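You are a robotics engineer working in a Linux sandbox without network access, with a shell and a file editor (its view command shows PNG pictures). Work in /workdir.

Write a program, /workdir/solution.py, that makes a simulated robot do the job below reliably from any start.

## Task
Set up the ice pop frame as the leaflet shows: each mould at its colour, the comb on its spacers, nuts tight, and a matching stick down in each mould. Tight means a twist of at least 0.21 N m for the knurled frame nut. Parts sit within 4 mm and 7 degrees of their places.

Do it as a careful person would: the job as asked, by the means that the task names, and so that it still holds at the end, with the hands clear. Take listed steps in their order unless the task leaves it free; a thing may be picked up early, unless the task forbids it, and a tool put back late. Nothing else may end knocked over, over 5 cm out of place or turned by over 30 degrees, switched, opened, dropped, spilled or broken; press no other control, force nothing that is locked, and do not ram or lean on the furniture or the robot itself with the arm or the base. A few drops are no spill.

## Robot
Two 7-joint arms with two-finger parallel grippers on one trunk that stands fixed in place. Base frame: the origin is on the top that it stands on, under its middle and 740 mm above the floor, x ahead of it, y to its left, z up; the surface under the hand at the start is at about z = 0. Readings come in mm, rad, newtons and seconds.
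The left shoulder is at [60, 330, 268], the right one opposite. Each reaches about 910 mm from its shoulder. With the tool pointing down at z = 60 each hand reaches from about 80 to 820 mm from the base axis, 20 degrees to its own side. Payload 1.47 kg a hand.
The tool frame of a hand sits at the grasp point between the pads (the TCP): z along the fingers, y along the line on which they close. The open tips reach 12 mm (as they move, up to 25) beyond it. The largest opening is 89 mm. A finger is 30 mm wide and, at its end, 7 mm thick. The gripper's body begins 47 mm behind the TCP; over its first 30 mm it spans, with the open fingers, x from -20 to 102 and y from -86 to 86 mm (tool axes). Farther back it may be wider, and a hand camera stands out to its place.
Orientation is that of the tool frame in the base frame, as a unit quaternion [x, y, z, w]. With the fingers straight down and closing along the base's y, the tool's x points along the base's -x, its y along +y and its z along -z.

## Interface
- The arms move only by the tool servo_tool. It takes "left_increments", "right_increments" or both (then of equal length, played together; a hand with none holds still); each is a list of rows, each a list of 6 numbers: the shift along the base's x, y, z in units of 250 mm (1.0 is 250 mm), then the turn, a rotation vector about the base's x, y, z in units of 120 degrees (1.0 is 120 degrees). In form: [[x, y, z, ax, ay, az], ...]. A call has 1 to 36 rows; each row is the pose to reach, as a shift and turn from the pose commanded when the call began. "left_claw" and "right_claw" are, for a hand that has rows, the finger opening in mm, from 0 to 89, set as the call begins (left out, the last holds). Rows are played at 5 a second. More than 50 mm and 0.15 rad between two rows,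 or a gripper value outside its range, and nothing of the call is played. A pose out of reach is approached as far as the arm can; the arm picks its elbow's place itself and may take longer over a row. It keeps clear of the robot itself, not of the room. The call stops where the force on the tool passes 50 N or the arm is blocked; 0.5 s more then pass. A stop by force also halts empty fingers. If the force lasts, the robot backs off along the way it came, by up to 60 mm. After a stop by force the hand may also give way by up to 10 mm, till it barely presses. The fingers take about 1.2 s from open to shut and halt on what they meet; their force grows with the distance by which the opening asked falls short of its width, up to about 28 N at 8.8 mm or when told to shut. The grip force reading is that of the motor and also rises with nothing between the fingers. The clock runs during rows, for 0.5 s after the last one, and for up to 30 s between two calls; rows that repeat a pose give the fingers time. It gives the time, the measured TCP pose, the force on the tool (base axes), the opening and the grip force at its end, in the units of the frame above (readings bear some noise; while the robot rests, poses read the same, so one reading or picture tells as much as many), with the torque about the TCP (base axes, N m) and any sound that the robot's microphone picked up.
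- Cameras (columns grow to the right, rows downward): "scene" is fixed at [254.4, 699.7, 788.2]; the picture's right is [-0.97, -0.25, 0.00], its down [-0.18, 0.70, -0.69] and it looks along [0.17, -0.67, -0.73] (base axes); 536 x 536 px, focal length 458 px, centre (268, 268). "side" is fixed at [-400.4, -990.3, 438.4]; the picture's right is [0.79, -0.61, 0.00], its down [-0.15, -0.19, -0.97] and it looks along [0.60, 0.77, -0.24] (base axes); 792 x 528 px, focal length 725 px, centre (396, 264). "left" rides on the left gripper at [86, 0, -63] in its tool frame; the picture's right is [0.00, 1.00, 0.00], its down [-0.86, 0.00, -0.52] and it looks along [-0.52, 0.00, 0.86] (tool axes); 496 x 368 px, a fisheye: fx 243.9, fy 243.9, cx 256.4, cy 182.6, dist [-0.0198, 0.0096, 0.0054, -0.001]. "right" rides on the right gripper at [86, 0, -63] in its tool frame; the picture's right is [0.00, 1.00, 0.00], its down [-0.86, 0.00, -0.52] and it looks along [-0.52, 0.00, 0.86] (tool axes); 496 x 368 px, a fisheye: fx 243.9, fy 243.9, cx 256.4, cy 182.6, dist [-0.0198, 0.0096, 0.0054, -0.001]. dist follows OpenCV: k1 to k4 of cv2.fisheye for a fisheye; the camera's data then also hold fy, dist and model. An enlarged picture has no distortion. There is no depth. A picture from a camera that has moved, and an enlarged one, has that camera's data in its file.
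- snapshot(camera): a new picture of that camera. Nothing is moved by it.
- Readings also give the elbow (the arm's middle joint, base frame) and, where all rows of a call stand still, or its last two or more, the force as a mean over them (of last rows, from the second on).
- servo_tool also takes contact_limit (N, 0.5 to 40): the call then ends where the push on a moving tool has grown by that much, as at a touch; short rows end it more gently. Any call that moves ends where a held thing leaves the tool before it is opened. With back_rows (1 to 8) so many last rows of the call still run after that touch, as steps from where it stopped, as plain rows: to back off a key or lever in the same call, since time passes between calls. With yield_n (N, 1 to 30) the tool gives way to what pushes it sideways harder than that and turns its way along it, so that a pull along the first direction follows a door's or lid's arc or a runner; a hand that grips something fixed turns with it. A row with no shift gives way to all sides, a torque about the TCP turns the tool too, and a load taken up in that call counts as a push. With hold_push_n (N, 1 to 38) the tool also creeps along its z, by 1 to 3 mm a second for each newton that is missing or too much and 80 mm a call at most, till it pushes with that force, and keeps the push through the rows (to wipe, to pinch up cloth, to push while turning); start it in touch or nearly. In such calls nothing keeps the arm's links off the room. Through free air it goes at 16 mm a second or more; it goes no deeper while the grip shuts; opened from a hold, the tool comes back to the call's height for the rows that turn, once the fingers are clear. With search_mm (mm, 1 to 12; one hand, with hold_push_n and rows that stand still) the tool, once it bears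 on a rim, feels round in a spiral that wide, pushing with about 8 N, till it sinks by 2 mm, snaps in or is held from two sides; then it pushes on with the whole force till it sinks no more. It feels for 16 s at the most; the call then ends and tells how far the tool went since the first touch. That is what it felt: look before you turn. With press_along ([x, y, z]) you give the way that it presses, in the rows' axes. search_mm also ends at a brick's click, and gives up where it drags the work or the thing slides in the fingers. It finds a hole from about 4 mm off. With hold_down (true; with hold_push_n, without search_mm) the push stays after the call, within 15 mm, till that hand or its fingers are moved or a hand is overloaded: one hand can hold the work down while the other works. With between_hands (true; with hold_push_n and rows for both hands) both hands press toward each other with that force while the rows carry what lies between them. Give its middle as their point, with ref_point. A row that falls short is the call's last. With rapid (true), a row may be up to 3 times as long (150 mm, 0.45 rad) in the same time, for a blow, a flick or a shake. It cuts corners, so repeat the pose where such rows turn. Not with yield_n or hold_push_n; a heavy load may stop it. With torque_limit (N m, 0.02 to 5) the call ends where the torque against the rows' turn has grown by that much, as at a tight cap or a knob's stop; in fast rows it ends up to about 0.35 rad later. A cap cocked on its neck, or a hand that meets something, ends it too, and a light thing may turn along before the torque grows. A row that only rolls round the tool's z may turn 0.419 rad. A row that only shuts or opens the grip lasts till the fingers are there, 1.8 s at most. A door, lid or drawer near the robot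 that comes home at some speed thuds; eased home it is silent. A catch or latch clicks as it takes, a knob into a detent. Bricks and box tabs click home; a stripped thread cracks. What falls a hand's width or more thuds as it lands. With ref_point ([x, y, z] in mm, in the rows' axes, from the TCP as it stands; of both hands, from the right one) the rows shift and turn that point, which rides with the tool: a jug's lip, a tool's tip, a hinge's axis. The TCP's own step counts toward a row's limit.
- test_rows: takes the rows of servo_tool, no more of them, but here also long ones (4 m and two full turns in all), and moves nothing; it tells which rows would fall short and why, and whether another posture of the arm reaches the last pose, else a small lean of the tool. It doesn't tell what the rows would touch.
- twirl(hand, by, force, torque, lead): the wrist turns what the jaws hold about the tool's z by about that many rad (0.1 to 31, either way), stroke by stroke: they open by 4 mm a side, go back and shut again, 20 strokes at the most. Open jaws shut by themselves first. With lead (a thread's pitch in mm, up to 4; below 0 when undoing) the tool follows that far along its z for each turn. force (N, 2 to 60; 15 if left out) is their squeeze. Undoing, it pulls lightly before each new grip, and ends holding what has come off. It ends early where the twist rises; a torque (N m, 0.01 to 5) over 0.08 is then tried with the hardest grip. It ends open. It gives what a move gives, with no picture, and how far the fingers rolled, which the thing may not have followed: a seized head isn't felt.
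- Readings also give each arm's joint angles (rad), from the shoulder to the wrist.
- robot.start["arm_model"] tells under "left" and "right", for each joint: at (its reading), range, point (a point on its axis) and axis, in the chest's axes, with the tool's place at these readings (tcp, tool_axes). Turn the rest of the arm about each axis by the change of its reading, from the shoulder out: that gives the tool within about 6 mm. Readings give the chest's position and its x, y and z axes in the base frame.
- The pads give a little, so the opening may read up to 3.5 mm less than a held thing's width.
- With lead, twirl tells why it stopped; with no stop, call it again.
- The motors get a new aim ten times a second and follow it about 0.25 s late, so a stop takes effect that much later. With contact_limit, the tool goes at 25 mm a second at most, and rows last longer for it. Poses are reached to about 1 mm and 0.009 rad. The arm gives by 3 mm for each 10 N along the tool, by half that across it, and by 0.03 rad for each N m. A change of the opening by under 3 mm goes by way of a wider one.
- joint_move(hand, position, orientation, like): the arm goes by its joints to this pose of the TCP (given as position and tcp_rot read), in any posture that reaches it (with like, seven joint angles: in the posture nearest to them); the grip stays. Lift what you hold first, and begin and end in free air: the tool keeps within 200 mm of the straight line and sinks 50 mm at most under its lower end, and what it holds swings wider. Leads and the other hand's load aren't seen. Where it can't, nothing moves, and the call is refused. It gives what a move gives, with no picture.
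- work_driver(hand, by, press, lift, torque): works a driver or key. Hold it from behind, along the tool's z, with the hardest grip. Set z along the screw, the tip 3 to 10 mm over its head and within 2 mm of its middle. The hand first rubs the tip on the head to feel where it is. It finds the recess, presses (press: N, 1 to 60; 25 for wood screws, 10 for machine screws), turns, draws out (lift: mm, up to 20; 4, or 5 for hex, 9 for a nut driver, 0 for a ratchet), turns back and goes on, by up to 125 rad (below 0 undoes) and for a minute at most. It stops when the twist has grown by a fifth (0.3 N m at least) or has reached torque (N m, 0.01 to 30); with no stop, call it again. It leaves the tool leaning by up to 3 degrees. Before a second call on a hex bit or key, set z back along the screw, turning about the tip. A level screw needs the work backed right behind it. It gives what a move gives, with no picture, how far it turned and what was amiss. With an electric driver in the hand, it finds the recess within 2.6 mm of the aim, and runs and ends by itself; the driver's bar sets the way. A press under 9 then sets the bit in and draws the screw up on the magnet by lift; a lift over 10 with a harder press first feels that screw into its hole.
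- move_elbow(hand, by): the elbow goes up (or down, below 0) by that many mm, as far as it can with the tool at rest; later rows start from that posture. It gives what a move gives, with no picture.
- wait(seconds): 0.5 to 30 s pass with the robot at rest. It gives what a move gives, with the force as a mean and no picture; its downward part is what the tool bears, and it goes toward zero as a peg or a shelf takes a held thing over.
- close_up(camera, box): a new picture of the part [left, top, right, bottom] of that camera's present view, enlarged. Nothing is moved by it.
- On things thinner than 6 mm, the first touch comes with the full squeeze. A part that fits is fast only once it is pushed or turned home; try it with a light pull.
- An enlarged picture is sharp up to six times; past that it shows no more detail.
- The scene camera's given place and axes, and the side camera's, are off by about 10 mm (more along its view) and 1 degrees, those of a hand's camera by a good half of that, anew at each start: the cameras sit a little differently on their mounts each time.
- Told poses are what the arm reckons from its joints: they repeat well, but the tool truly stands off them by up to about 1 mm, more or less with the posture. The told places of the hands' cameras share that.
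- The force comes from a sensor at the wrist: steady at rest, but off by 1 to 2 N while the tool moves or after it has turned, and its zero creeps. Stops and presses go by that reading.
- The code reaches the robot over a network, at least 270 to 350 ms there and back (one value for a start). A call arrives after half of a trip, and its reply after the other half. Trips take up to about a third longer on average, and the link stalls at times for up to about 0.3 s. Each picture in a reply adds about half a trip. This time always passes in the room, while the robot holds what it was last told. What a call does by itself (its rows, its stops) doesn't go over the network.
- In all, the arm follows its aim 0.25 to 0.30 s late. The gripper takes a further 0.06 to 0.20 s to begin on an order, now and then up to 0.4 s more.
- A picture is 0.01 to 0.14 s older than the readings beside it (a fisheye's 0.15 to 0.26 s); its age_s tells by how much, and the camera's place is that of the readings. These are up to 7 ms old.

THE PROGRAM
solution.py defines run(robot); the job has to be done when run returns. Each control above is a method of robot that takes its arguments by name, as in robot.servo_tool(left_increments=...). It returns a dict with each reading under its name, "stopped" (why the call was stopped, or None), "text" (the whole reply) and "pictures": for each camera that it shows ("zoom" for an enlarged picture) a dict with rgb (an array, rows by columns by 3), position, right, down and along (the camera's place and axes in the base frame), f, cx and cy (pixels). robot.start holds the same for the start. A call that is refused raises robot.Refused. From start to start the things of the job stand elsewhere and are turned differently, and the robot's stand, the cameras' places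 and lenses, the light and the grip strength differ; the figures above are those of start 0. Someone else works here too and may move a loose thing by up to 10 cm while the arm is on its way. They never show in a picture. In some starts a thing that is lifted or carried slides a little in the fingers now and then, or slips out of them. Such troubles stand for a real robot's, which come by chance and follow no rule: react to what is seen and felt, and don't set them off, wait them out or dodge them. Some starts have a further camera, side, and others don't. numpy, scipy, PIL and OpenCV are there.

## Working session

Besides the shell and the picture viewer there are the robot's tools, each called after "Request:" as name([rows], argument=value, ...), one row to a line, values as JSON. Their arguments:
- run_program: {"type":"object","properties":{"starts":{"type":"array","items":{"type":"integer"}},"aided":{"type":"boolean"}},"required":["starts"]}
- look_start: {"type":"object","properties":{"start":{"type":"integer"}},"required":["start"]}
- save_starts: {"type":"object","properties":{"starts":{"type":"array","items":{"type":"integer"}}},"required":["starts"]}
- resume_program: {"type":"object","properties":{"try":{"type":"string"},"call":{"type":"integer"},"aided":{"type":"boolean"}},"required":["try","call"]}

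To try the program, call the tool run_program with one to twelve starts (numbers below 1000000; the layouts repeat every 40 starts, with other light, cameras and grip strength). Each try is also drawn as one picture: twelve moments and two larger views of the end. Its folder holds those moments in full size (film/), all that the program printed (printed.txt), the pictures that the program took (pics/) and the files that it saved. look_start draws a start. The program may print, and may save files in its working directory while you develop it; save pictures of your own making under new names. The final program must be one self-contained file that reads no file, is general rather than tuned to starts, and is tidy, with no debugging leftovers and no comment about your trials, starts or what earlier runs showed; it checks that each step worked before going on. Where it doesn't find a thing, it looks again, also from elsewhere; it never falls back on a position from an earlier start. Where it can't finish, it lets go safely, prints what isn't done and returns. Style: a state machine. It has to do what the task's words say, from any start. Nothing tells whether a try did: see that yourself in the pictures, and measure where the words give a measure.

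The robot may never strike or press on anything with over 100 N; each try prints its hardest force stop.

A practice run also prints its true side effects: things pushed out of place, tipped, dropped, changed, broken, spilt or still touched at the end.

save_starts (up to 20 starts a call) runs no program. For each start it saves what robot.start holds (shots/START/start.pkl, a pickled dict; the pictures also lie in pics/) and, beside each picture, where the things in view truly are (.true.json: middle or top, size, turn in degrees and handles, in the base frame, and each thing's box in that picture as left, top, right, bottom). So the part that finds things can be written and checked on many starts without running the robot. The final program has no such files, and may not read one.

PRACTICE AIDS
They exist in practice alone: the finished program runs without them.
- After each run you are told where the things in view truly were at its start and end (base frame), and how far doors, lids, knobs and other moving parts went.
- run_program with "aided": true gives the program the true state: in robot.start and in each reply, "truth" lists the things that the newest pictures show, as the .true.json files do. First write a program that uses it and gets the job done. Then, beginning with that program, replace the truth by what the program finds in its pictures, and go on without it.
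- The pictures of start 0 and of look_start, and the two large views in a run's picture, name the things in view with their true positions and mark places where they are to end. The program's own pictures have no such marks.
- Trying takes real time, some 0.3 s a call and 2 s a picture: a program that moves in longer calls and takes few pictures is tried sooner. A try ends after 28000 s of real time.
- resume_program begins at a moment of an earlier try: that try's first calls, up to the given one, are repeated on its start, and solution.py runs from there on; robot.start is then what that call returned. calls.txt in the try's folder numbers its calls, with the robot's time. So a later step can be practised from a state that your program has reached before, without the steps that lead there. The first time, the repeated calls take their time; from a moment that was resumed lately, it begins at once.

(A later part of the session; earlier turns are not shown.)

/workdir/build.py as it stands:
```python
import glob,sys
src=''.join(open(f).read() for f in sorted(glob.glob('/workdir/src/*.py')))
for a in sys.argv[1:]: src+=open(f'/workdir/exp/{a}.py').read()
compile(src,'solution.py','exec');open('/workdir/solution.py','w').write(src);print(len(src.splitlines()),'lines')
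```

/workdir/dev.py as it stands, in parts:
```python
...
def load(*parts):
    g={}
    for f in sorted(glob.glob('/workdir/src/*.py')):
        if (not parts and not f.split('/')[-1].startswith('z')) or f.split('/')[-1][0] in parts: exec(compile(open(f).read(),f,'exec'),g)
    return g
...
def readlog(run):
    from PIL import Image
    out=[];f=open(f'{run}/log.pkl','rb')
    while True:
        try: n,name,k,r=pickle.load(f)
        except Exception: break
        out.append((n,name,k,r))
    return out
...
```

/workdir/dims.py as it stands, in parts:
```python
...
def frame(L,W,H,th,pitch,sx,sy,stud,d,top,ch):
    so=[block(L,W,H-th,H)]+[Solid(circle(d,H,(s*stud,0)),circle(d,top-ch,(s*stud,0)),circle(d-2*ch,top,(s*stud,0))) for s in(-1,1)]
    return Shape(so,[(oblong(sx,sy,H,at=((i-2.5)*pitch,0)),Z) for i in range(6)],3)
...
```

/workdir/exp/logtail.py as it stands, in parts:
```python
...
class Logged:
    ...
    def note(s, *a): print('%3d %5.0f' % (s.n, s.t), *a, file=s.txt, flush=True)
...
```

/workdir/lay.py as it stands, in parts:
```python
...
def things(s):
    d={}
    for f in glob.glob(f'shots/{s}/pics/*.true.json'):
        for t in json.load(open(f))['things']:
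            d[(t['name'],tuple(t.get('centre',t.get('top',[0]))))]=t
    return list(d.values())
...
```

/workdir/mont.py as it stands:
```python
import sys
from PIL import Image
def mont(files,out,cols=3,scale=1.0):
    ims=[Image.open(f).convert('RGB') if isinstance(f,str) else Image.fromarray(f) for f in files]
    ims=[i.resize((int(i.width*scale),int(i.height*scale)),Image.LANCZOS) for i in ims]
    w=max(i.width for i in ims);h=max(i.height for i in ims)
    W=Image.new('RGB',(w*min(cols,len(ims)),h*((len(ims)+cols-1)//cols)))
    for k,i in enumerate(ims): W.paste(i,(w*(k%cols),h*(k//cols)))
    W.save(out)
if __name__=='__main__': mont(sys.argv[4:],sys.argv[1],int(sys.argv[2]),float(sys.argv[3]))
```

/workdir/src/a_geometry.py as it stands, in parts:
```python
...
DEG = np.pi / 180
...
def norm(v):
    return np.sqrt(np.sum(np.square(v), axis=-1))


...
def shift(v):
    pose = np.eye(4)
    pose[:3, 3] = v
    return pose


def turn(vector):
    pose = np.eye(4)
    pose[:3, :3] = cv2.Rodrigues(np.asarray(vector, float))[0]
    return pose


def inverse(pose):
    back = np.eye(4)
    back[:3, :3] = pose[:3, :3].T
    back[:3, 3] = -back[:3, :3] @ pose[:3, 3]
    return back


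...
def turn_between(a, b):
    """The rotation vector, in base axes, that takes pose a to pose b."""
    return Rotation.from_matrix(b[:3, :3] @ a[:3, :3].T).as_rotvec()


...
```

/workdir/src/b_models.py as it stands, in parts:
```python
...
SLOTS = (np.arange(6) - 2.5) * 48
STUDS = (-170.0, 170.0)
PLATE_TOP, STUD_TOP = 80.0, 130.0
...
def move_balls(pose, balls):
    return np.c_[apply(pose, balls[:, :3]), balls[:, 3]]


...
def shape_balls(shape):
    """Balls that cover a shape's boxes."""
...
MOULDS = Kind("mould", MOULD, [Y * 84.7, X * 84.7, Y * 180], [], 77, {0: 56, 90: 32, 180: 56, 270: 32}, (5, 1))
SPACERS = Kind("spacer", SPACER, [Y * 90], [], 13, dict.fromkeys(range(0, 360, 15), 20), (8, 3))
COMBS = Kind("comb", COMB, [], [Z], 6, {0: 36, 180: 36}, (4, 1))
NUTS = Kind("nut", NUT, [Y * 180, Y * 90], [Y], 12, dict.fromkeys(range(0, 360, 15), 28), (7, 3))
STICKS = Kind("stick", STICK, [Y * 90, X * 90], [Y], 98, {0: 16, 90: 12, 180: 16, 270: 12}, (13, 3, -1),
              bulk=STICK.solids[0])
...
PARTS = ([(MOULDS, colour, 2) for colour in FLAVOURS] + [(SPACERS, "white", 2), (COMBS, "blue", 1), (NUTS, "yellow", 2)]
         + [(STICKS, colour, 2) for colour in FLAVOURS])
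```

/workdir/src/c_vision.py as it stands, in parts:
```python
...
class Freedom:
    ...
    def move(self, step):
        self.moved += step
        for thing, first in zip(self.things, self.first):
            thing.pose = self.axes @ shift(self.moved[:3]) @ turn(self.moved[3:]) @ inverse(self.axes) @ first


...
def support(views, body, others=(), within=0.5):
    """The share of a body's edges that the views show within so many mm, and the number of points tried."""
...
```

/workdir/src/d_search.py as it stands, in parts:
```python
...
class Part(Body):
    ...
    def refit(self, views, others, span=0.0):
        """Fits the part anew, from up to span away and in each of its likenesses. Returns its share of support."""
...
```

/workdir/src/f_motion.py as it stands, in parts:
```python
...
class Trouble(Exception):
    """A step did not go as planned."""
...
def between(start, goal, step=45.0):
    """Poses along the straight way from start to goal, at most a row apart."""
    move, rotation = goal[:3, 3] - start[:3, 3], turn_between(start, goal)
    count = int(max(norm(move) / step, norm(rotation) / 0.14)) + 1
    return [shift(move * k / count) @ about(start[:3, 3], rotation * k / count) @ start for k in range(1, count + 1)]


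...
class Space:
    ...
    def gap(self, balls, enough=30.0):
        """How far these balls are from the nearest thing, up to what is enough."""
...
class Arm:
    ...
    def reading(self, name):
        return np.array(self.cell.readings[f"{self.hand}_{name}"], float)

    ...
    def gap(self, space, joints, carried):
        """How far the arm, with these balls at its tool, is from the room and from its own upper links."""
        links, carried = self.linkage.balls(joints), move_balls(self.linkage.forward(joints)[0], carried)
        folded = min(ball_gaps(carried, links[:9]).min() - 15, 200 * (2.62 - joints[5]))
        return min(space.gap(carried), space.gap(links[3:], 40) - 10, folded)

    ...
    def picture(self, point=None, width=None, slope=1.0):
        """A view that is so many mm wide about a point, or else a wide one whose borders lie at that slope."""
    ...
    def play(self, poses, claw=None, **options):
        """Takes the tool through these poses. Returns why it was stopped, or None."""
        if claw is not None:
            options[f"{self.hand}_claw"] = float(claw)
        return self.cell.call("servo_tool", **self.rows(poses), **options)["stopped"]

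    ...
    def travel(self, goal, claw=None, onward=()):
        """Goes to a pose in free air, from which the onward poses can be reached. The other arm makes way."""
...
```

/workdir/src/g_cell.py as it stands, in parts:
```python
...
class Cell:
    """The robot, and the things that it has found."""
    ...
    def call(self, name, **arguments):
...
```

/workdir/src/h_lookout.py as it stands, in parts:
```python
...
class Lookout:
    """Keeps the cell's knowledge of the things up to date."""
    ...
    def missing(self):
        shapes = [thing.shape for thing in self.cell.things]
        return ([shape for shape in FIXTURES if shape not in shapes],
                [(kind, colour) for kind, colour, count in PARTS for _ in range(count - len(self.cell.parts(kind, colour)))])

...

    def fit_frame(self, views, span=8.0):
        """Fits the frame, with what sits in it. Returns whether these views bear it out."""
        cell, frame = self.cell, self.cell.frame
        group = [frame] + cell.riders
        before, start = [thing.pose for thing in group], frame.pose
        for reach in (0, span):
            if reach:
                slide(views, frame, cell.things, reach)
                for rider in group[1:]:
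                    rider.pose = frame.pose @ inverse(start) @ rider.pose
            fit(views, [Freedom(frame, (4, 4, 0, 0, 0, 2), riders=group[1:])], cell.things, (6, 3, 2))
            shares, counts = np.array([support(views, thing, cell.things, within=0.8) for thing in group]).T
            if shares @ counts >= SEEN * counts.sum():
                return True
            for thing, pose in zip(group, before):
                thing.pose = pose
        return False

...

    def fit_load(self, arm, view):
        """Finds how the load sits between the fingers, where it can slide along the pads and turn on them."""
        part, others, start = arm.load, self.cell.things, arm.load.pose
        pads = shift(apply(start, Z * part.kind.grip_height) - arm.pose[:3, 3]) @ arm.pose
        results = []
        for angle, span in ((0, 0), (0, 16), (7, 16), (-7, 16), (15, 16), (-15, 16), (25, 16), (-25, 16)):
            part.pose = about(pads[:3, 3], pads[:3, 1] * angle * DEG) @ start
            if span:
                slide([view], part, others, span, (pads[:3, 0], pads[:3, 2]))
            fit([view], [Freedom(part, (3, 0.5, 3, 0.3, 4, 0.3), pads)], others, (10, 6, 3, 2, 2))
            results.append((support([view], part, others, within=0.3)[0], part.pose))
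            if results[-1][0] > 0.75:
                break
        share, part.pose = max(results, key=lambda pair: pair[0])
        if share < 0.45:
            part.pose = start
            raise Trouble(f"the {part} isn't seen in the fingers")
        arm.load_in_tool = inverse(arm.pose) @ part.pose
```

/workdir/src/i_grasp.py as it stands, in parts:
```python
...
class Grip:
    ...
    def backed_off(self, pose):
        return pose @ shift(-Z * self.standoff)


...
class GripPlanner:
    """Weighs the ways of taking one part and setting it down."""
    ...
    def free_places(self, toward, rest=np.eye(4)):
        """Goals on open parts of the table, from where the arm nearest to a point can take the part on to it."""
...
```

View /workdir/v/a.png

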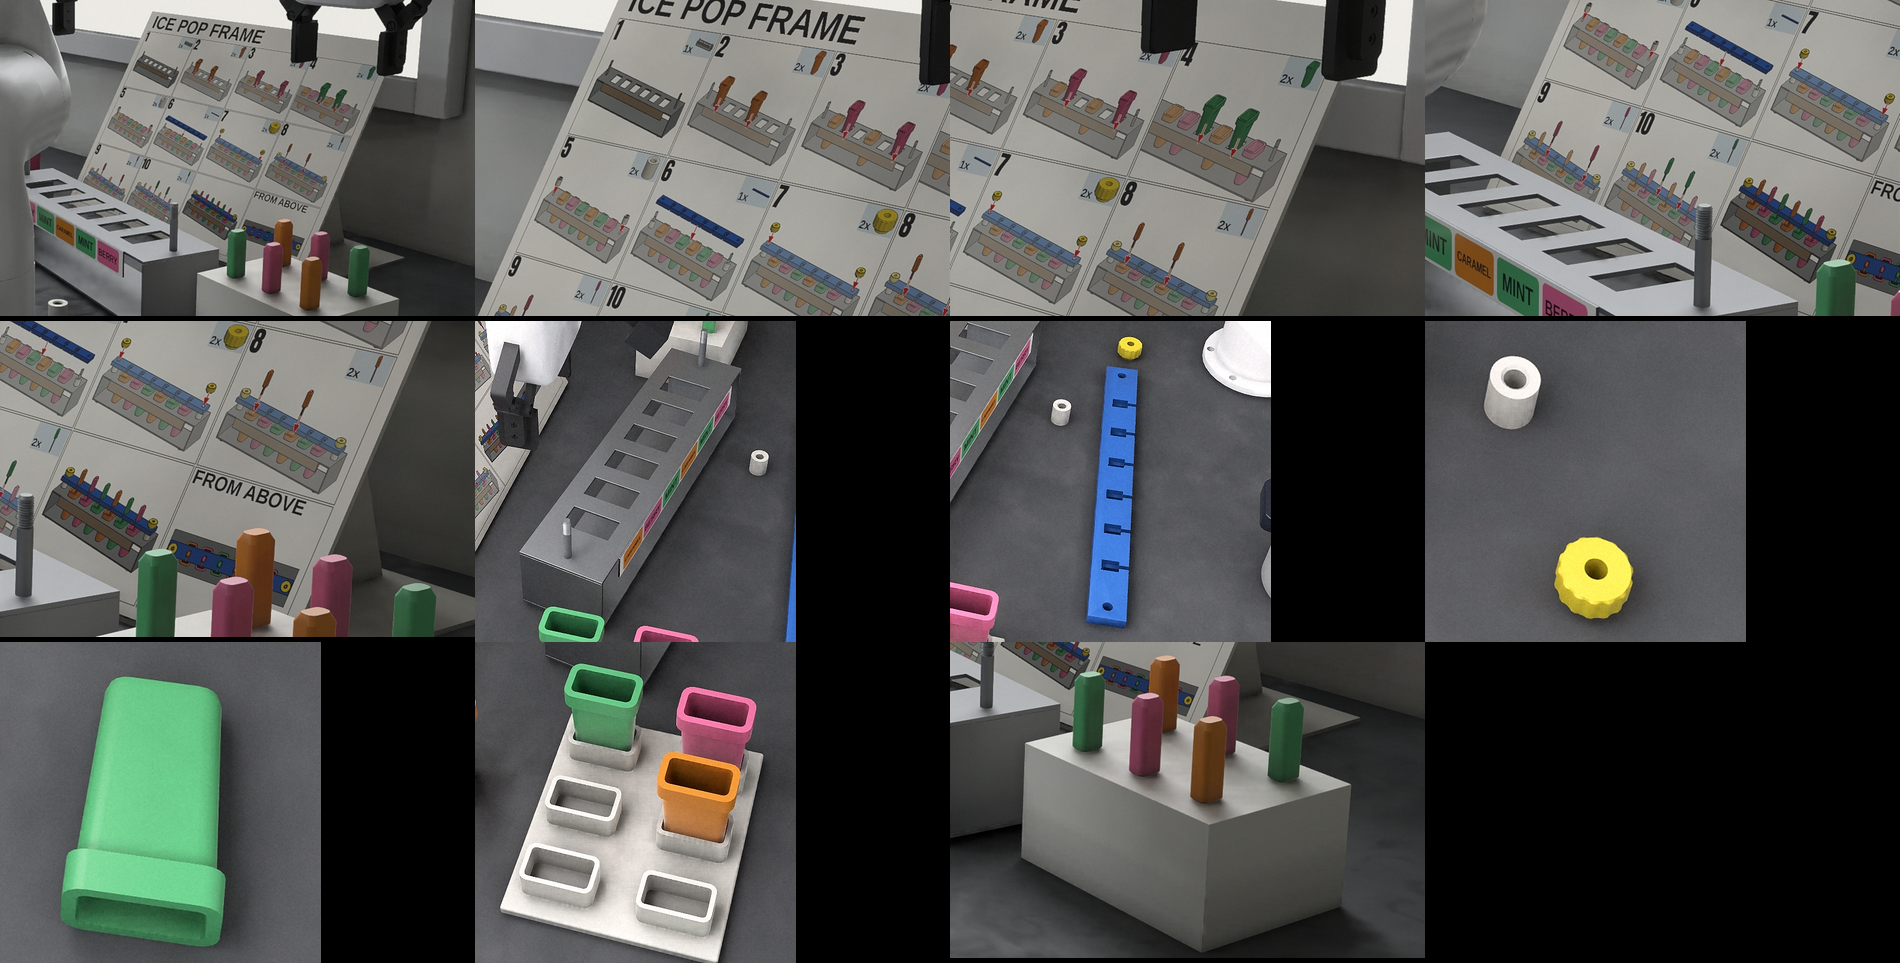

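```bash
cd /workdir && cat > src/j_job.py <<'EOF'


# ---------------------------------------------------------------- the job

SEATINGS = {MOULDS: (10.0, PLATE_TOP), SPACERS: (PLATE_TOP, STUD_TOP), COMBS: (102.0, STUD_TOP),
            NUTS: (114.0, STUD_TOP), STICKS: (42.5, 114.0)}
THREAD_PITCH = 2.5
TWIST = 0.3


class Seat:
    """A place in the frame for one part. The part's foot enters it at the mouth and ends at the height."""

    def __init__(self, cell, kind, colour, x):
        self.cell, self.kind, self.colour, self.x = cell, kind, colour, x
        self.height, self.mouth = SEATINGS[kind]
        self.tight = False

    def __str__(self):
        return f"{self.colour} {self.kind.name} at {self.x:+.0f} mm"

    @property
    def part(self):
        return next((part for part in self.cell.riders if part.seat is self), None)

    @property
    def done(self):
        return self.part is not None and (self.tight or self.kind is not NUTS)

    @property
    def pose(self):
        base = self.cell.frame.pose
        for part in self.cell.riders:
            if part.kind is COMBS and self.kind is STICKS:
                base = part.pose @ shift(-Z * part.seat.height)
        return base @ shift([self.x, 0, self.height])

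    def poses(self, step=15):
        step = step if self.kind.is_round else 360 if self.kind is COMBS else 180
        return [self.pose @ turn(Z * yaw * DEG) for yaw in range(0, 360, step)]

    def nearest(self, pose):
        return max(self.poses(1), key=lambda seated: seated[:3, 0] @ pose[:3, 0])


def seats_for(cell, labels):
    """All seats, in the leaflet's order."""
    seats = []
    for kind, colour, count in PARTS:
        places = [x for x, label in zip(SLOTS, labels) if label == colour] or (STUDS if count == 2 else [0.0])
        seats += [Seat(cell, kind, colour, x) for x in places]
    return seats


class Job:
    """The state machine. Each state is a method that does one step, checks it, and returns the next state."""

    def __init__(self, robot):
        self.cell = Cell(robot)
        self.lookout = Lookout(self.cell)
        self.seats, self.shunned = [], []
        self.transfer = None
        self.troubles = 0

    def run(self):
        state = self.survey
        while state:
            try:
                state = state()
            except Trouble as trouble:
                print(f"{state.__name__}: {trouble}")
                self.troubles += 1
                state = self.recover if self.troubles < 3 else None

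    def survey(self):
        self.seats = seats_for(self.cell, self.lookout.survey())
        return self.choose

    def choose(self):
        cell = self.cell
        seats = [seat for seat in self.seats if not seat.done]
        if not seats:
            return None
        seats = [seat for seat in seats if (seat.kind, seat.colour) == (seats[0].kind, seats[0].colour)]
        parts = [part for part in cell.parts(seats[0].kind, seats[0].colour) if not part.seat]
        if not parts:
            raise Trouble(f"no {seats[0]} is known")
        pairs = min((list(zip(parts, order)) for order in itertools.permutations(seats)),
                    key=lambda pairs: sum(norm(part.middle - seat.pose[:3, 3]) ** 2 for part, seat in pairs))
        plans = []
        for part, seat in pairs:
            planner = GripPlanner(cell, part)
            plan = planner.plan([(0, pose) for pose in seat.poses()], self.shunned, part.kind is NUTS)
            if plan:
                plan.seat = seat
            for rest in part.kind.rests:
                plan = plan or planner.plan(planner.free_places(seat.pose[:3, 3], rest), self.shunned)
            plans += filter(None, [plan])
        if not plans:
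            raise Trouble(f"the {parts[0]} can't be gripped")
        self.transfer = min(plans, key=lambda plan: plan.cost + 20 * (plan.seat is None))
        return self.approach

    def approach(self):
        part, grip, arm = self.transfer.part, self.transfer.grip, self.transfer.arm
        pick = part.pose @ grip.in_part
        arm.travel(grip.backed_off(pick), grip.opening, between(grip.backed_off(pick), pick))
        view = arm.picture(part.bulk, 150)
        if part.refit([view], self.cell.things, span=10) < SEEN:
            raise Trouble(f"the {part} isn't where it was")
        return self.grip

    def grip(self):
        part, grip, arm = self.transfer.part, self.transfer.grip, self.transfer.arm
        pick = part.pose @ grip.in_part
        if arm.play(between(arm.pose, pick @ shift(Z * (10 - grip.standoff))) + between(pick @ shift(Z * (10 - grip.standoff)), pick), contact_limit=6):
            raise Trouble(f"the fingers met something on the way to the {part}")
        arm.play([arm.pose], claw=0)
        if not -3.5 < arm.opening - grip.width < 1.5:
            raise Trouble(f"the {part} isn't between the fingers")
        arm.load, arm.load_in_tool = part, inverse(grip.in_part)
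        return self.lift

    def lift(self):
        part, arm = self.transfer.part, self.transfer.arm
        space, balls = self.cell.space(part), move_balls(part.pose, shape_balls(part.shape))
        height = next((h for h in range(20, 130, 5) if space.gap(balls + [0, 0, h, 0]) > 8), 130)
        arm.move(between(arm.pose, shift(Z * height) @ arm.pose, 20))
        return self.carry

    def carry(self):
        plan, arm = self.transfer, self.transfer.arm
        place = plan.goal @ inverse(arm.load_in_tool)
        above = shift(Z * (plan.seat.mouth - plan.seat.height + 18 if plan.seat else 20)) @ place
        arm.travel(above, onward=between(above, place))
        return self.aim

    def aim(self):
        plan, arm, part = self.transfer, self.transfer.arm, self.transfer.part
        view = arm.picture(slope=1.4) if part.kind is COMBS else arm.picture(part.middle, 170)
        self.lookout.fit_load(arm, view)
        if plan.seat:
            if not self.lookout.fit_frame([view]):
                raise Trouble("the frame isn't where it was")
            plan.goal = plan.seat.nearest(plan.goal)
        return self.lower

    def lower(self):
        plan, arm, part = self.transfer, self.transfer.arm, self.transfer.part
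        place = plan.goal @ inverse(arm.load_in_tool)
        depth = plan.seat.mouth - plan.seat.height if plan.seat else 0
        above = shift(Z * (depth + 6)) @ place
        arm.move(between(arm.pose, above))
        heights = np.r_[depth + 5, np.arange(depth + 3, depth - 8, -2.0), np.arange(depth - 10, 4, -5.0), 2, 0.5, -0.5]
        heights = heights[heights > -0.6]
        arm.play([shift(Z * h) @ place for h in heights], contact_limit=5)
        if part.kind is NUTS and plan.seat:
            return self.tighten
        if part.pose[2, 3] - plan.goal[2, 3] > 3:
            raise Trouble(f"the {part} didn't go down")
        return self.release

    def tighten(self):
        plan, arm = self.transfer, self.transfer.arm
        for _ in range(4):
            reply = self.cell.call("twirl", hand=arm.hand, by=20, lead=THREAD_PITCH, torque=TWIST)
            print(reply["text"][:900])
            if reply["stopped"]:
                break
        plan.seat.tight = True
        return self.release

    def release(self):
        plan, arm, part = self.transfer, self.transfer.arm, self.transfer.part
        arm.load = None
        arm.play([arm.pose], claw=plan.grip.opening)
        arm.move(between(arm.pose, plan.grip.backed_off(arm.pose), 20))
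        part.pose, part.seat, part.at_rest = plan.goal, plan.seat, True
        return self.check

    def check(self):
        plan, arm, part = self.transfer, self.transfer.arm, self.transfer.part
        view = arm.picture(part.bulk, 150)
        if plan.seat:
            self.lookout.fit_frame([view])
        if part.refit([view], self.cell.things) < SEEN:
            raise Trouble(f"the {part} isn't where it was put")
        return self.choose


def run(robot):
    Job(robot).run()
EOF
cat > exp/trace.py <<'EOF'
def _sh(T): return '(%.1f %.1f %.1f|%.1f %.1f %.1f)'%(*T[:3,3],*Rotation.from_matrix(T[:3,:3]).as_euler('xyz',degrees=True))
def _d(A,B): return '[%.1f %.1f %.1f|%.1f %.1f %.1f]'%(*(B[:3,3]-A[:3,3]),*turn_between(A,B)/DEG)
def _wrap(cls,name,after):
    f=getattr(cls,name)
    @functools.wraps(f)
    def w(s,*a,**k):
        gen=after(s,*a,**k);next(gen);t=time.process_time()
        try: r=f(s,*a,**k)
        except Trouble as e: LOG.note('TROUBLE',name,str(e)[:200]);raise
        try: gen.send((r,time.process_time()-t))
        except StopIteration: pass
        return r
    setattr(cls,name,w)
def _state(name):
    def after(s):
        r,dt=yield
        p=s.transfer;c=s.cell
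        pickle.dump((LOG.n,name,[(next(k for k,v in globals().items() if v is b.shape),b.colour,b.pose,getattr(b,'at_rest',None),bool(getattr(b,'seat',None))) for b in c.things+[c.table]],[a.mount.pose for a in c.arms],c.things.index(p.part) if p and p.part in c.things else None),_SF);_SF.flush()
        if name=='survey':
            LOG.note('survey cpu %.0f'%dt,_sh(c.frame.pose),*[_sh(a.mount.pose) for a in c.arms],'missing',len(s.lookout.missing()[0]),[(k.name,cc) for k,cc in s.lookout.missing()[1]],[str(b)+_sh(b.pose) for b in c.parts() if not b.at_rest])
        elif name=='choose' and r==s.approach: LOG.note('== %s %s %s w%d/%d p%d cost %.1f -> %s cpu %.1f'%(p.part,_sh(p.part.pose),p.arm.hand,p.grip.width,p.grip.opening,p.grip.pitch,p.cost,p.seat or _sh(p.goal),dt))
        elif name=='grip': LOG.note('  grip',p.arm.opening,p.arm.reading('wrist_force'))
        elif name in('lower','tighten','feel'): LOG.note(' ',name,_d(p.goal,p.part.pose),p.arm.reading('wrist_force'),p.arm.reading('moment'))
        elif name in('recover','inspect','give_up','finish') or dt>3: LOG.note(' ',name,'cpu %.1f'%dt)
    return after
for _n in 'survey choose approach grip lift carry aim lower feel tighten release check recover inspect finish give_up drag'.split():
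    if hasattr(Job,_n): _wrap(Job,_n,_state(_n))
def _refit(s,views,*a,**k):
    p=s.pose;r,dt=yield
    if len(views)<3: LOG.note('    refit',s,_d(p,s.pose),'%.2f'%r)
_wrap(Part,'refit',_refit)
def _fl(s,arm,view):
    p=arm.load.pose;r,dt=yield
    I=inverse(arm.pose);G=shift(Z*arm.load.kind.grip_height);LOG.note('    load',_d(I@p@G,I@arm.load.pose@G),'%.2f %d'%support(view if isinstance(view,list) else [view],arm.load,s.cell.things,.3))
_wrap(Lookout,'fit_load',_fl)
def _ff(s,views,*a,**k):
    p=s.cell.frame.pose;r,dt=yield
    LOG.note('    frame',r,_d(p,s.cell.frame.pose),'%.2f %d'%support(views,s.cell.frame,s.cell.things,.8))
_wrap(Lookout,'fit_frame',_ff)
def run(robot):
    global _SF
    _SF=open('states.pkl','wb')
    job=Job(Logged(robot))
    try: job.run()
    finally: print('t',LOG.t,'calls',LOG.n)
EOF
python3 build.py logtail trace
```

```text
1844 lines
```

Request:
run_program(starts=[1,0])

```text
start 1: the program crashed; ended at 142 s after 78 calls; force stops 0; side effects: pop mould is still touched; picture: runs/013_start1/film.png
truly, at the start (base frame, mm): ice pop frame middle [370.0, 38.0, 65.0], turned -81.0 degrees; orange pop mould middle [403.0, 335.0, 50.0], turned -90.0 degrees; pink pop mould middle [317.0, 275.0, 50.0], turned -90.0 degrees; green pop mould middle [216.0, 362.0, 42.0], turned 17.0 degrees; orange pop mould middle [317.0, 335.0, 50.0], turned -90.0 degrees; green pop mould middle [403.0, 275.0, 50.0], turned -90.0 degrees; pink pop mould middle [416.0, 486.0, 42.0], turned 177.0 degrees; orange pop stick middle [353.0, -348.0, 62.0], turned -79.0 degrees; pink pop stick middle [403.0, -289.0, 62.0], turned -79.0 degrees; green pop stick middle [412.0, -336.0, 62.0], turned -79.0 degrees; orange pop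 stick middle [393.0, -242.0, 62.0], turned -79.0 degrees; green pop stick middle [334.0, -254.0, 62.0], turned -79.0 degrees; pink pop stick middle [344.0, -301.0, 62.0], turned -79.0 degrees; stick comb middle [252.0, 1.0, 6.0], turned -92.0 degrees; spacer middle [183.0, 129.0, 11.0], turned 16.0 degrees; spacer middle [168.0, -256.0, 11.0], turned -73.0 degrees
truly, at the end (base frame, mm): ice pop frame middle [370.0, 38.0, 65.0], turned -81.0 degrees; orange pop mould middle [374.0, 13.0, 58.0], turned -81.0 degrees; pink pop mould middle [317.0, 275.0, 50.0], turned -90.0 degrees; green pop mould middle [216.0, 362.0, 42.0], turned 17.0 degrees; orange pop mould middle [353.0, 156.0, 52.0], turned -81.0 degrees; green pop mould middle [403.0, 275.0, 50.0], turned -90.0 degrees; pink pop mould middle [416.0, 486.0, 42.0], turned 177.0 degrees; orange pop stick middle [353.0, -348.0, 62.0], turned -79.0 degrees; pink pop stick middle [403.0, -289.0, 62.0], turned -79.0 degrees; green pop stick middle [412.0, -336.0, 62.0], turned -79.0 degrees; orange pop stick middle [393.0, -242.0, 62.0], turned -79.0 degrees; green pop stick middle [334.0, -254.0, 62.0], turned -79.0 degrees; pink pop stick middle [344.0, -301.0, 62.0], turned -79.0 degrees; stick comb middle [252.0, 1.0, 6.0], turned -92.0 degrees; spacer middle [183.0, 129.0, 11.0], turned 16.0 degrees; spacer middle [168.0, -256.0, 11.0], turned -73.0 degrees
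lower: the orange mould didn't go down
t 141.7 calls 78
Traceback (most recent call last):
  File "solution.py", line 1653, in run
    state = state()
  File "solution.py", line 1807, in w
    try: r=f(s,*a,**k)
           ~^^^^^^^^^^
  File "solution.py", line 1744, in lower
    raise Trouble(f"the {part} didn't go down")
<run_path>.Trouble: the orange mould didn't go down

During handling of the above exception, another exception occurred:

Traceback (most recent call last):
  File "solution.py", line 1843, in run
    try: job.run()
         ~~~~~~~^^
  File "solution.py", line 1657, in run
    state = self.recover if self.troubles < 3 else None
            ^^^^^^^^^^^^
AttributeError: 'Job' object has no attribute 'recover'

start 0: the program crashed; ended at 338 s after 202 calls; force stops 0; side effects: none; picture: runs/013_start0/film.png
truly, at the start (base frame, mm): ice pop frame middle [396.0, -80.0, 65.0], turned -102.0 degrees; orange pop mould middle [505.0, 233.0, 42.0], turned 9.0 degrees; pink pop mould middle [317.0, 175.0, 50.0], turned -90.0 degrees; green pop mould middle [283.0, 400.0, 13.0], turned -83.0 degrees; orange pop mould middle [317.0, 235.0, 50.0], turned -90.0 degrees; green pop mould middle [403.0, 175.0, 50.0], turned -90.0 degrees; pink pop mould middle [587.0, 281.0, 42.0], turned 158.0 degrees; orange pop stick middle [356.0, -421.0, 62.0], turned -96.0 degrees; pink pop stick middle [421.0, -380.0, 62.0], turned -96.0 degrees; green pop stick middle [416.0, -428.0, 62.0], turned -96.0 degrees; orange pop stick middle [427.0, -332.0, 62.0], turned -96.0 degrees; green pop stick middle [367.0, -326.0, 62.0], turned -96.0 degrees; pink pop stick middle [362.0, -374.0, 62.0], turned -96.0 degrees; stick comb middle [203.0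, -82.0, 6.0], turned -86.0 degrees; spacer middle [230.0, 174.0, 11.0], turned -50.0 degrees; spacer middle [274.0, -171.0, 11.0], turned -34.0 degrees
truly, at the end (base frame, mm): ice pop frame middle [396.0, -80.0, 65.0], turned -102.0 degrees; orange pop mould middle [422.0, 38.0, 52.0], turned 78.0 degrees; pink pop mould middle [373.0, -198.0, 52.0], turned -102.0 degrees; green pop mould middle [402.0, -56.0, 52.0], turned 78.0 degrees; orange pop mould middle [393.0, -103.0, 52.0], turned -102.0 degrees; green pop mould middle [383.0, -151.0, 52.0], turned -102.0 degrees; pink pop mould middle [412.0, -10.0, 52.0], turned 78.0 degrees; orange pop stick middle [356.0, -421.0, 62.0], turned -96.0 degrees; pink pop stick middle [421.0, -380.0, 62.0], turned -96.0 degrees; green pop stick middle [416.0, -428.0, 62.0], turned -96.0 degrees; orange pop stick middle [427.0, -332.0, 62.0], turned -96.0 degrees; green pop stick middle [367.0, -326.0, 62.0], turned -96.0 degrees; pink pop stick middle [362.0, -374.0, 62.0], turned -96.0 degrees; stick comb middle [207.0, -83.0, 6.0], turned -86.0 degrees; spacer middle [432.0, 86.0, 91.0], turned -70.0 degrees; spacer middle [362.0, -247.0, 91.0], turned -34.0 degrees
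carry: stopped in row 1 (left hand): the held thing left the tool; the commanded pose is now the measured one
t 337.7 calls 202
Traceback (most recent call last):
  File "solution.py", line 1653, in run
    state = state()
  File "solution.py", line 1807, in w
    try: r=f(s,*a,**k)
           ~^^^^^^^^^^
  File "solution.py", line 1719, in carry
    arm.travel(above, onward=between(above, place))
    ~~~~~~~~~~^^^^^^^^^^^^^^^^^^^^^^^^^^^^^^^^^^^^^
  File "solution.py", line 1173, in travel
    self.drive(path, goal, claw, onward)
    ~~~~~~~~~~^^^^^^^^^^^^^^^^^^^^^^^^^^
  File "solution.py", line 1143, in drive
    self.move(poses, claw)
    ~~~~~~~~~^^^^^^^^^^^^^
  File "solution.py", line 1088, in move
    raise Trouble(stopped or f"the {self.hand} hand fell short")
<run_path>.Trouble: stopped in row 1 (left hand): the held thing left the tool; the commanded pose is now the measured one

During handling of the above exception, another exception occurred:

Traceback (most recent call last):
  File "solution.py", line 1843, in run
    try: job.run()
         ~~~~~~~^^
  File "solution.py", line 1657, in run
    state = self.recover if self.troubles < 3 else None
            ^^^^^^^^^^^^
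AttributeError: 'Job' object has no attribute 'recover'
```

```bash
cd /workdir && cat runs/013_start0/notes.txt; cat runs/013_start1/notes.txt
```

```text
 47    83 survey cpu 16 (397.1 -80.1 0.0|-0.0 0.0 -101.9) (0.3 2.4 -7.6|0.1 0.4 0.3) (-1.1 0.3 15.6|1.0 0.2 0.0) missing 0 [] []
 47    83 == orange mould (316.5 234.3 8.0|0.0 0.0 88.9) right w56/70 p0 cost 1.4 -> orange mould at +24 mm cpu 0.1
 51    88     refit orange mould [0.6 0.0 -0.0|-0.0 -0.0 1.2] 0.90
 53    94   grip 56.1 [-0.1  0.2  0.3]
 58    99     load [-0.6 0.2 1.5|-0.3 -0.6 0.0] 0.83 301
 58    99     frame True [-0.2 -0.2 -0.0|0.0 0.0 0.1] 0.85 347
 60   106   lower [-0.4 0.2 -0.5|0.2 0.1 -0.2] [-0.1 -0.7 -0.2] [ 0.   -0.03 -0.01]
 63   109     frame True [0.2 0.8 -0.0|0.0 0.0 -0.0] 0.94 342
 63   109     refit orange mould [0.4 -0.1 -0.0|0.0 -0.0 0.0] 1.02
 63   109 == orange mould (505.2 232.8 0.0|-0.0 0.0 8.1) left w56/70 p0 cost 2.1 -> orange mould at -120 mm cpu 0.0
 67   115     refit orange mould [-0.1 0.2 -0.0|-0.0 0.0 0.5] 0.93
 69   120   grip 56.1 [ 0.1 -0.1  0.4]
 76   132     load [-1.2 0.1 0.6|-0.0 -0.8 -0.1] 0.86 299
 76   132     frame True [-0.1 -0.6 -0.0|0.0 -0.0 -0.0] 0.78 731
 78   140   lower [-0.5 0.2 0.2|0.2 0.1 -0.1] [ 0.2 -0.1  1.3] [-0.02 -0.01  0.  ]
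 81   142     frame True [-0.7 0.6 0.0|-0.0 0.0 -0.2] 0.93 413
 81   142     refit orange mould [0.0 0.0 -0.0|-0.0 0.0 0.1] 1.02
 81   142 == pink mould (317.6 174.4 8.0|-0.0 0.0 90.1) left w56/70 p0 cost 1.1 -> pink mould at +120 mm cpu 0.1
 85   146     refit pink mould [-0.8 0.4 0.0|-0.0 -0.0 -0.2] 0.90
 87   152   grip 56.1 [0.  0.2 0.4]
 92   157     load [0.3 -0.2 0.8|-0.1 -0.5 0.0] 0.87 299
 92   157     frame True [0.6 -0.2 -0.0|0.0 0.0 0.2] 0.92 274
 94   164   lower [0.6 0.6 -0.5|0.5 -0.1 0.2] [-0.2 -0.4  0.2] [0.06 0.03 0.  ]
 97   167     frame True [-0.2 0.0 -0.0|0.0 0.0 0.1] 0.94 289
 97   167     refit pink mould [0.7 -0.2 -0.0|-0.0 0.0 0.1] 1.02
 97   167 == pink mould (587.4 280.6 0.0|0.0 -0.0 -20.1) left w56/70 p0 cost 1.9 -> pink mould at -72 mm cpu 0.0
101   173     refit pink mould [-0.2 0.1 0.0|0.0 0.0 -1.5] 0.97
103   179   grip 56.1 [0.  0.  0.3]
108   185     load [-1.4 -0.9 1.4|-0.0 -0.7 0.0] 0.89 283
108   185     frame True [1.0 -0.9 -0.0|-0.0 0.0 -0.1] 0.90 335
110   192   lower [-0.1 1.0 -0.8|0.1 0.1 -0.2] [ 0.  -0.2 -0.4] [ 0.02 -0.01  0.  ]
113   195     frame True [-0.6 -0.5 0.0|-0.0 0.0 0.0] 0.96 233
113   195     refit pink mould [0.0 -0.1 -0.0|0.0 -0.0 -0.1] 1.02
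113   195 == green mould (403.5 174.2 8.0|0.0 0.0 90.2) left w56/70 p0 cost 1.0 -> green mould at +72 mm cpu 0.3
117   198     refit green mould [-0.3 0.2 -0.0|0.0 -0.0 -0.3] 0.93
119   203   grip 56.1 [0.  0.  0.2]
124   209     load [-1.5 0.0 1.9|-0.3 -0.8 0.2] 0.87 299
124   209     frame True [0.0 0.1 -0.0|-0.0 0.0 -0.1] 0.78 334
126   217   lower [0.4 1.0 -0.2|0.1 0.1 0.3] [-0.7  3.4  1. ] [ 0.05  0.05 -0.08]
129   220     frame True [0.0 0.5 -0.0|0.0 0.0 0.1] 0.99 127
129   220     refit green mould [0.5 -1.0 -0.0|0.0 0.0 -0.1] 1.02
129   220 == green mould (288.6 358.7 9.5|0.0 84.7 97.2) left w56/70 p-50 cost 16.2 -> (303.0 56.5 0.0|0.0 0.0 -120.0) cpu 0.2
133   226     refit green mould [-0.3 -0.5 0.0|-0.0 -0.0 -0.4] 0.92
135   233   grip 56.1 [0.  0.  0.4]
140   241     load [-1.2 -0.0 -0.2|0.1 -0.1 -0.0] 0.86 236
142   245   lower [0.4 -0.5 0.5|-0.2 0.0 -0.2] [-0.2 -0.3  2.5] [-0.06  0.05  0.  ]
145   249     refit green mould [0.7 0.4 -0.0|-0.0 -0.0 -4.0] 0.88
145   249 == green mould (303.7 56.9 -0.0|0.0 -0.0 -124.0) left w56/70 p0 cost 0.9 -> green mould at -24 mm cpu 0.0
149   253     refit green mould [0.5 0.1 0.0|-0.0 0.0 4.3] 0.97
151   259   grip 56.1 [-0.1  0.   0.3]
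156   263     load [-0.4 0.1 0.4|-0.1 -0.6 -0.0] 0.84 299
156   263     frame True [-0.3 -0.2 -0.0|0.0 -0.0 -0.1] 0.84 350
158   270   lower [-0.1 0.6 -0.2|0.3 -0.2 0.4] [0.1 0.1 0.1] [-0.02 -0.01  0.  ]
161   273     frame True [-0.2 0.1 -0.0|0.0 0.0 -0.2] 0.98 125
161   273     refit green mould [-0.1 0.4 0.0|-0.0 0.0 0.4] 1.02
161   273 == white spacer (230.1 173.4 0.0|0.0 -0.0 -140.4) left w20/34 p0 cost 6.6 -> white spacer at -170 mm cpu 2.4
165   280     refit white spacer [-0.4 0.7 0.0|0.0 -0.0 0.0] 0.88
167   285   grip 19.0 [-0.1 -0.1  0.1]
172   289     load [0.9 -0.2 -0.2|0.1 -0.1 0.0] 0.77 116
172   289     frame True [0.7 0.6 0.0|-0.0 0.0 0.3] 0.68 309
174   296   lower [0.8 -0.3 0.0|0.3 -0.2 -0.4] [ 0.3 -0.4  1.5] [0.03 0.   0.  ]
177   299     frame True [-0.3 0.1 -0.0|-0.0 0.0 -0.1] 0.94 217
177   299     refit white spacer [-0.1 -0.2 0.0|0.0 0.0 0.0] 0.99
177   299 == white spacer (274.6 -170.5 0.0|-0.0 -0.0 -71.6) left w20/34 p0 cost 7.3 -> white spacer at +170 mm cpu 1.2
181   307     refit white spacer [-0.7 -0.7 0.0|0.0 -0.0 -0.0] 0.91
183   312   grip 18.4 [ 0.3 -0.2  0. ]
188   316     load [0.3 -0.2 -0.4|-0.1 -0.7 0.0] 0.79 105
188   316     frame True [-0.3 -1.3 0.0|-0.0 0.0 0.1] 0.46 423
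190   322   lower [-0.5 0.1 0.0|-0.0 0.2 -0.2] [-0.1  0.9  2.7] [ 0.06 -0.02  0.01]
193   325     frame True [0.2 -0.1 -0.0|0.0 0.0 -0.1] 0.88 245
193   325     refit white spacer [-0.1 -0.3 -0.0|-0.0 -0.0 0.0] 0.89
193   325 == blue comb (203.3 -82.3 -0.0|-0.0 0.0 -86.4) left w36/50 p0 cost 1.1 -> blue comb at +0 mm cpu 0.0
197   330     refit blue comb [0.3 -0.0 -0.0|-0.0 -0.0 -0.0] 0.96
199   335   grip 36.0 [-0.4 -0.5  0.2]
202   338 stopped servo_tool stopped in row 1 (left hand): the held thing left the tool; the commanded pose is now the measured one
202   338 TROUBLE carry stopped in row 1 (left hand): the held thing left the tool; the commanded pose is now the measured one
 47    85 survey cpu 17 (371.8 38.0 -0.0|0.0 0.0 -81.1) (0.5 1.2 -9.6|0.2 -0.2 -0.4) (-0.3 2.6 0.6|0.6 0.0 0.5) missing 0 [] []
 47    85 == orange mould (316.8 335.0 8.0|-0.0 -0.0 88.6) left w56/70 p0 cost 1.4 -> orange mould at -120 mm cpu 0.1
 51    91     refit orange mould [0.2 -0.5 -0.0|0.0 0.0 1.5] 0.93
 53    97   grip 56.0 [-0.1  0.1  0.5]
 60   108     load [-0.8 -0.5 2.1|0.2 -0.6 -0.1] 0.81 288
 60   108     frame True [0.3 -0.7 -0.0|-0.0 0.0 0.1] 0.99 277
 62   116   lower [0.3 0.8 -0.1|0.2 -0.1 -0.1] [-0.4  3.1  1. ] [ 0.08 -0.02  0.05]
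 65   119     frame True [-0.7 -0.9 -0.0|-0.0 0.0 -0.3] 0.89 289
 65   119     refit orange mould [0.1 -0.0 -0.0|-0.0 -0.0 0.2] 1.02
 65   119 == orange mould (403.2 335.2 8.0|-0.0 -0.0 89.4) left w56/70 p0 cost 1.2 -> orange mould at +24 mm cpu 0.0
 69   122     refit orange mould [-0.5 -1.3 -0.0|-0.0 0.0 0.6] 0.80
 71   128   grip 56.0 [ 0.  -0.3  0. ]
 76   134     load [-2.3 -0.6 0.2|-0.0 -0.7 0.0] 0.82 288
 76   134     frame True [0.6 0.4 0.0|0.0 -0.0 0.2] 0.88 465
 78   142 stopped servo_tool stopped in row 21 (left hand): the force on the tool changed by as much as was asked; the commanded pose now lies on the row's line, as far along as the tool got
 78   142 TROUBLE lower the orange mould didn't go down
```

View /workdir/runs/013_start0/film.png

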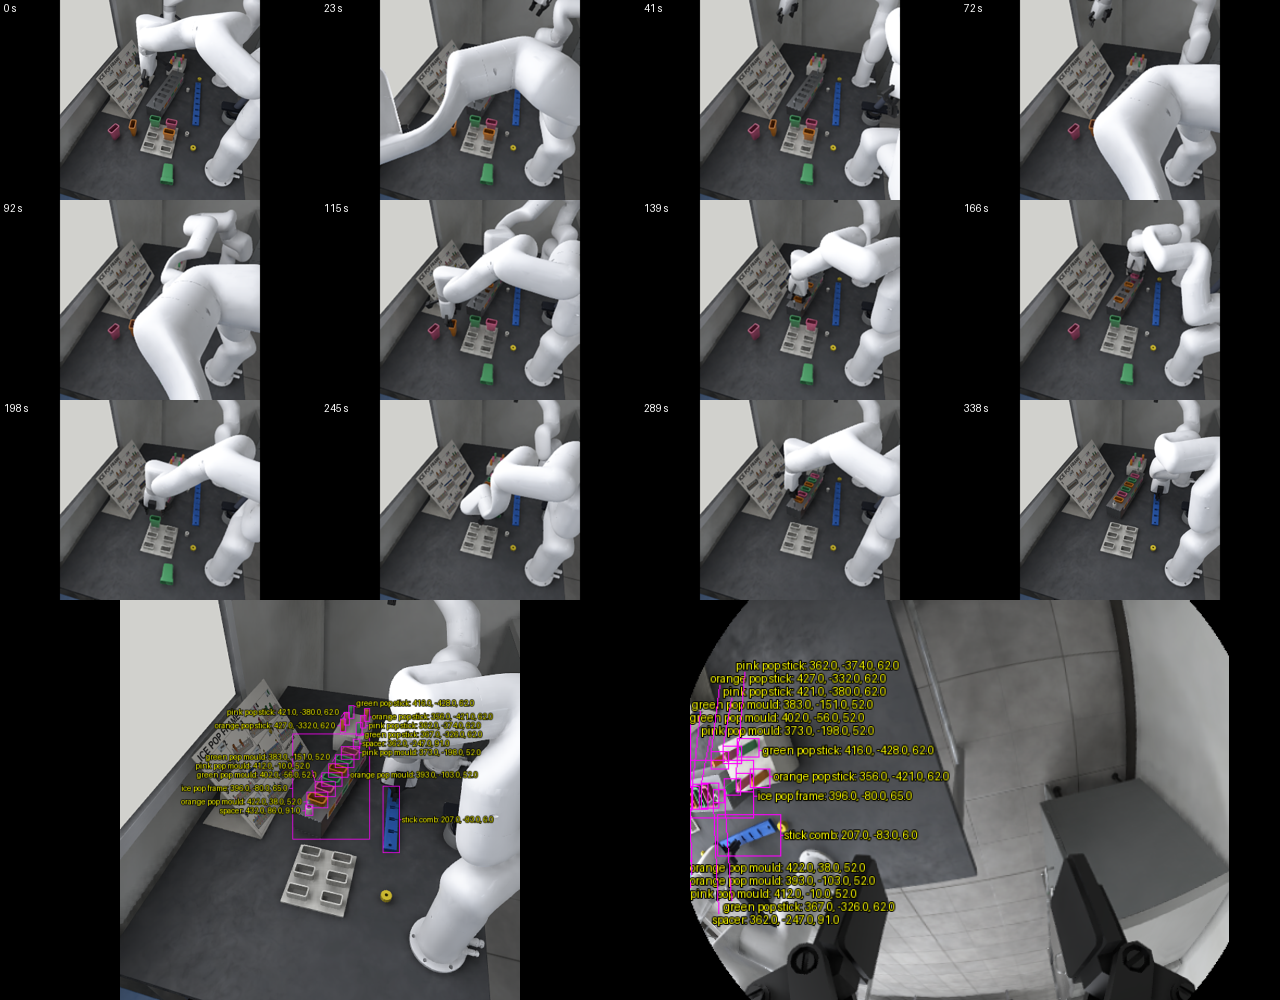

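```bash
cd /workdir && cat > lg.py <<'EOF'
from dev import *
import sys
from scipy.spatial.transform import Rotation as R
run=sys.argv[1];a,b=int(sys.argv[2]),int(sys.argv[3]);full=len(sys.argv)>4
L=readlog(run);cur={}
for n,name,k,r in L:
    prev=dict(cur)
    if isinstance(r,dict): cur.update(r)
    if not a<=n<=b: continue
    if isinstance(r,str): print(n,name,'REFUSED',r);continue
    h=k.get('hand') or k.get('camera') or ('left' if 'left_increments' in k else 'right')
    if name in('close_up','test_rows'): print(n,name,h,r['text'][:200] if 'short' in r['text'] else '');continue
    s=''
    if h+'_increments' in k:
        row=np.array(k[h+'_increments'][-1]);p=np.array(prev[h+'_position'])+row[:3]*250;Q=R.from_rotvec(row[3:]*2*np.pi/3)*R.from_quat(prev[h+'_tcp_rot'])
        s='rows %d err %s %s'%(len(k[h+'_increments']),np.round(cur[h+'_position']-p,1),np.round((R.from_quat(cur[h+'_tcp_rot'])*Q.inv()).as_rotvec()*57.3,1))
    print(n,'%.1f'%cur['t'],name,h,{x:y for x,y in k.items() if 'incr' not in x and x not in('hand','like','position','orientation')},s,'pos',cur[h+'_position'],'F',cur[h+'_wrist_force'],'M',cur[h+'_moment'],'g',cur[h+'_gripper_width'],cur[h+'_gripper_force'],(r.get('stopped') or '')[:60])
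    if full: print('    ',r['text'][:int(sys.argv[4])])
EOF
python3 lg.py runs/013_start0 181 202; python3 lg.py runs/013_start1 69 78
```

```text
181 close_up left 
182 310.0 servo_tool left {'contact_limit': 6} rows 2 err [-0.1 -0.1 -0.6] [ 0.1 -0.1  0.4] pos [273.8, -171.3, 34.4] F [0.1, 0.1, -0.2] M [-0.01, 0.02, 0.0] g 34.3 0.0 
183 311.7 servo_tool left {'left_claw': 0.0} rows 1 err [0.1 0.  0.2] [-0.1 -0.  -0. ] pos [273.9, -171.3, 34.6] F [0.3, -0.2, 0.0] M [0.04, 0.03, 0.0] g 18.4 28.1 
184 313.0 servo_tool left {} rows 2 err [ 0.   0.1 -0.1] [-0.   0.   0.1] pos [273.9, -171.2, 54.5] F [0.2, -0.3, -0.3] M [0.04, 0.03, -0.01] g 18.4 28.2 
185 test_rows left 
186 315.8 servo_tool left {} rows 8 err [ 0.7  0.  -0.3] [-0.   0.5 -0. ] pos [362.5, -246.1, 182.7] F [0.1, 0.1, 0.3] M [-0.02, 0.01, 0.0] g 18.4 28.2 
187 test_rows left 
188 close_up left 
189 317.9 servo_tool left {} rows 1 err [0.  0.  0.7] [-0.1 -0.4 -0.2] pos [362.3, -247.0, 171.3] F [0.4, 0.5, 0.0] M [-0.07, 0.06, 0.0] g 18.4 28.3 
190 322.3 servo_tool left {'contact_limit': 5} rows 18 err [-0.4  0.1  0.5] [-0.   0.2 -0.2] pos [361.9, -246.9, 114.6] F [-0.1, 0.9, 2.7] M [0.06, -0.02, 0.01] g 18.4 26.9 
191 323.8 servo_tool left {'left_claw': 34.0} rows 1 err [ 0.2  0.3 -1.2] [ 0. -0. -0.] pos [362.1, -246.6, 113.4] F [0.0, -0.2, 0.2] M [0.03, 0.0, 0.0] g 33.7 0.1 
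192 325.1 servo_tool left {} rows 2 err [-1.  -0.6 -0.2] [-0.1 -0.1  0. ] pos [361.7, -246.9, 153.2] F [0.0, 0.1, -0.3] M [-0.02, 0.0, 0.0] g 33.7 0.0 
193 close_up left 
194 test_rows left 
195 330.0 servo_tool left {'left_claw': 50.0} rows 15 err [-0.1  0.1  0.2] [0.1 0.2 0.3] pos [203.2, -82.2, 64.5] F [-0.1, -0.1, 0.3] M [0.02, -0.06, -0.05] g 49.6 0.2 
196 test_rows left 
197 close_up left 
198 333.3 servo_tool left {'contact_limit': 6} rows 2 err [0.9 0.2 0.3] [ 0.1  0.2 -0.1] pos [204.5, -82.1, 26.6] F [-0.1, -0.2, 0.4] M [0.03, -0.01, 0.0] g 49.6 0.1 
199 335.0 servo_tool left {'left_claw': 0.0} rows 1 err [-0.2  0.2 -0.1] [ 0.  -0.2 -0. ] pos [204.3, -81.9, 26.5] F [-0.4, -0.5, 0.2] M [0.02, -0.01, -0.01] g 36.0 27.7 
200 336.3 servo_tool left {} rows 2 err [ 0.4 -0.7  0.2] [0. 0. 0.] pos [204.7, -82.6, 46.7] F [0.1, -0.2, -0.3] M [0.03, 0.02, 0.0] g 36.0 0.1 
201 test_rows left 
202 337.7 servo_tool left {} rows 10 err [-191.5   -3.  -126. ] [-0.2  0.  15.2] pos [205.4, -84.2, 48.3] F [0.1, -1.0, 1.9] M [0.09, -0.03, 0.0] g 0.0 20.3 stopped in row 1 (left hand): the held thing left the tool; 
69 close_up left 
70 126.2 servo_tool left {'contact_limit': 6} rows 2 err [-0.7 -0.3 -0.8] [-0.  -0.2 -0.1] pos [402.0, 333.5, 100.8] F [0.2, -0.2, -0.1] M [0.04, 0.03, 0.0] g 70.0 0.0 
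71 128.5 servo_tool left {'left_claw': 0.0} rows 1 err [ 0.  -0.1  0. ] [0. 0. 0.] pos [402.0, 333.4, 100.8] F [0.0, -0.3, 0.0] M [0.05, 0.0, 0.0] g 56.0 26.8 
72 129.9 servo_tool left {} rows 2 err [-0.5 -0.1  0.5] [-0.   0.   0.1] pos [401.5, 333.3, 136.3] F [-0.1, -0.2, -0.6] M [0.04, -0.01, -0.01] g 56.0 27.8 
73 test_rows left 
74 134.2 servo_tool left {} rows 14 err [ 0.4  0.2 -0.9] [-0.3  0.1 -0.3] pos [375.4, 12.9, 190.7] F [-0.1, 0.0, -0.8] M [-0.01, -0.03, 0.0] g 56.0 27.4 
75 test_rows left 
76 close_up left 
77 136.6 servo_tool left {} rows 1 err [ 0.6 -0.   0.7] [ 0.3 -0.4  0.3] pos [375.9, 10.9, 180.5] F [0.1, 0.2, -0.6] M [-0.03, 0.03, -0.01] g 56.0 27.4 
78 141.7 servo_tool left {'contact_limit': 5} rows 22 err [-0.6  1.   5.6] [ 0.1  0.4 -0.2] pos [374.7, 11.9, 108.9] F [-0.3, 2.9, 0.1] M [0.05, 0.03, 0.07] g 56.0 27.1 stopped in row 21 (left hand): the force on the tool changed
```

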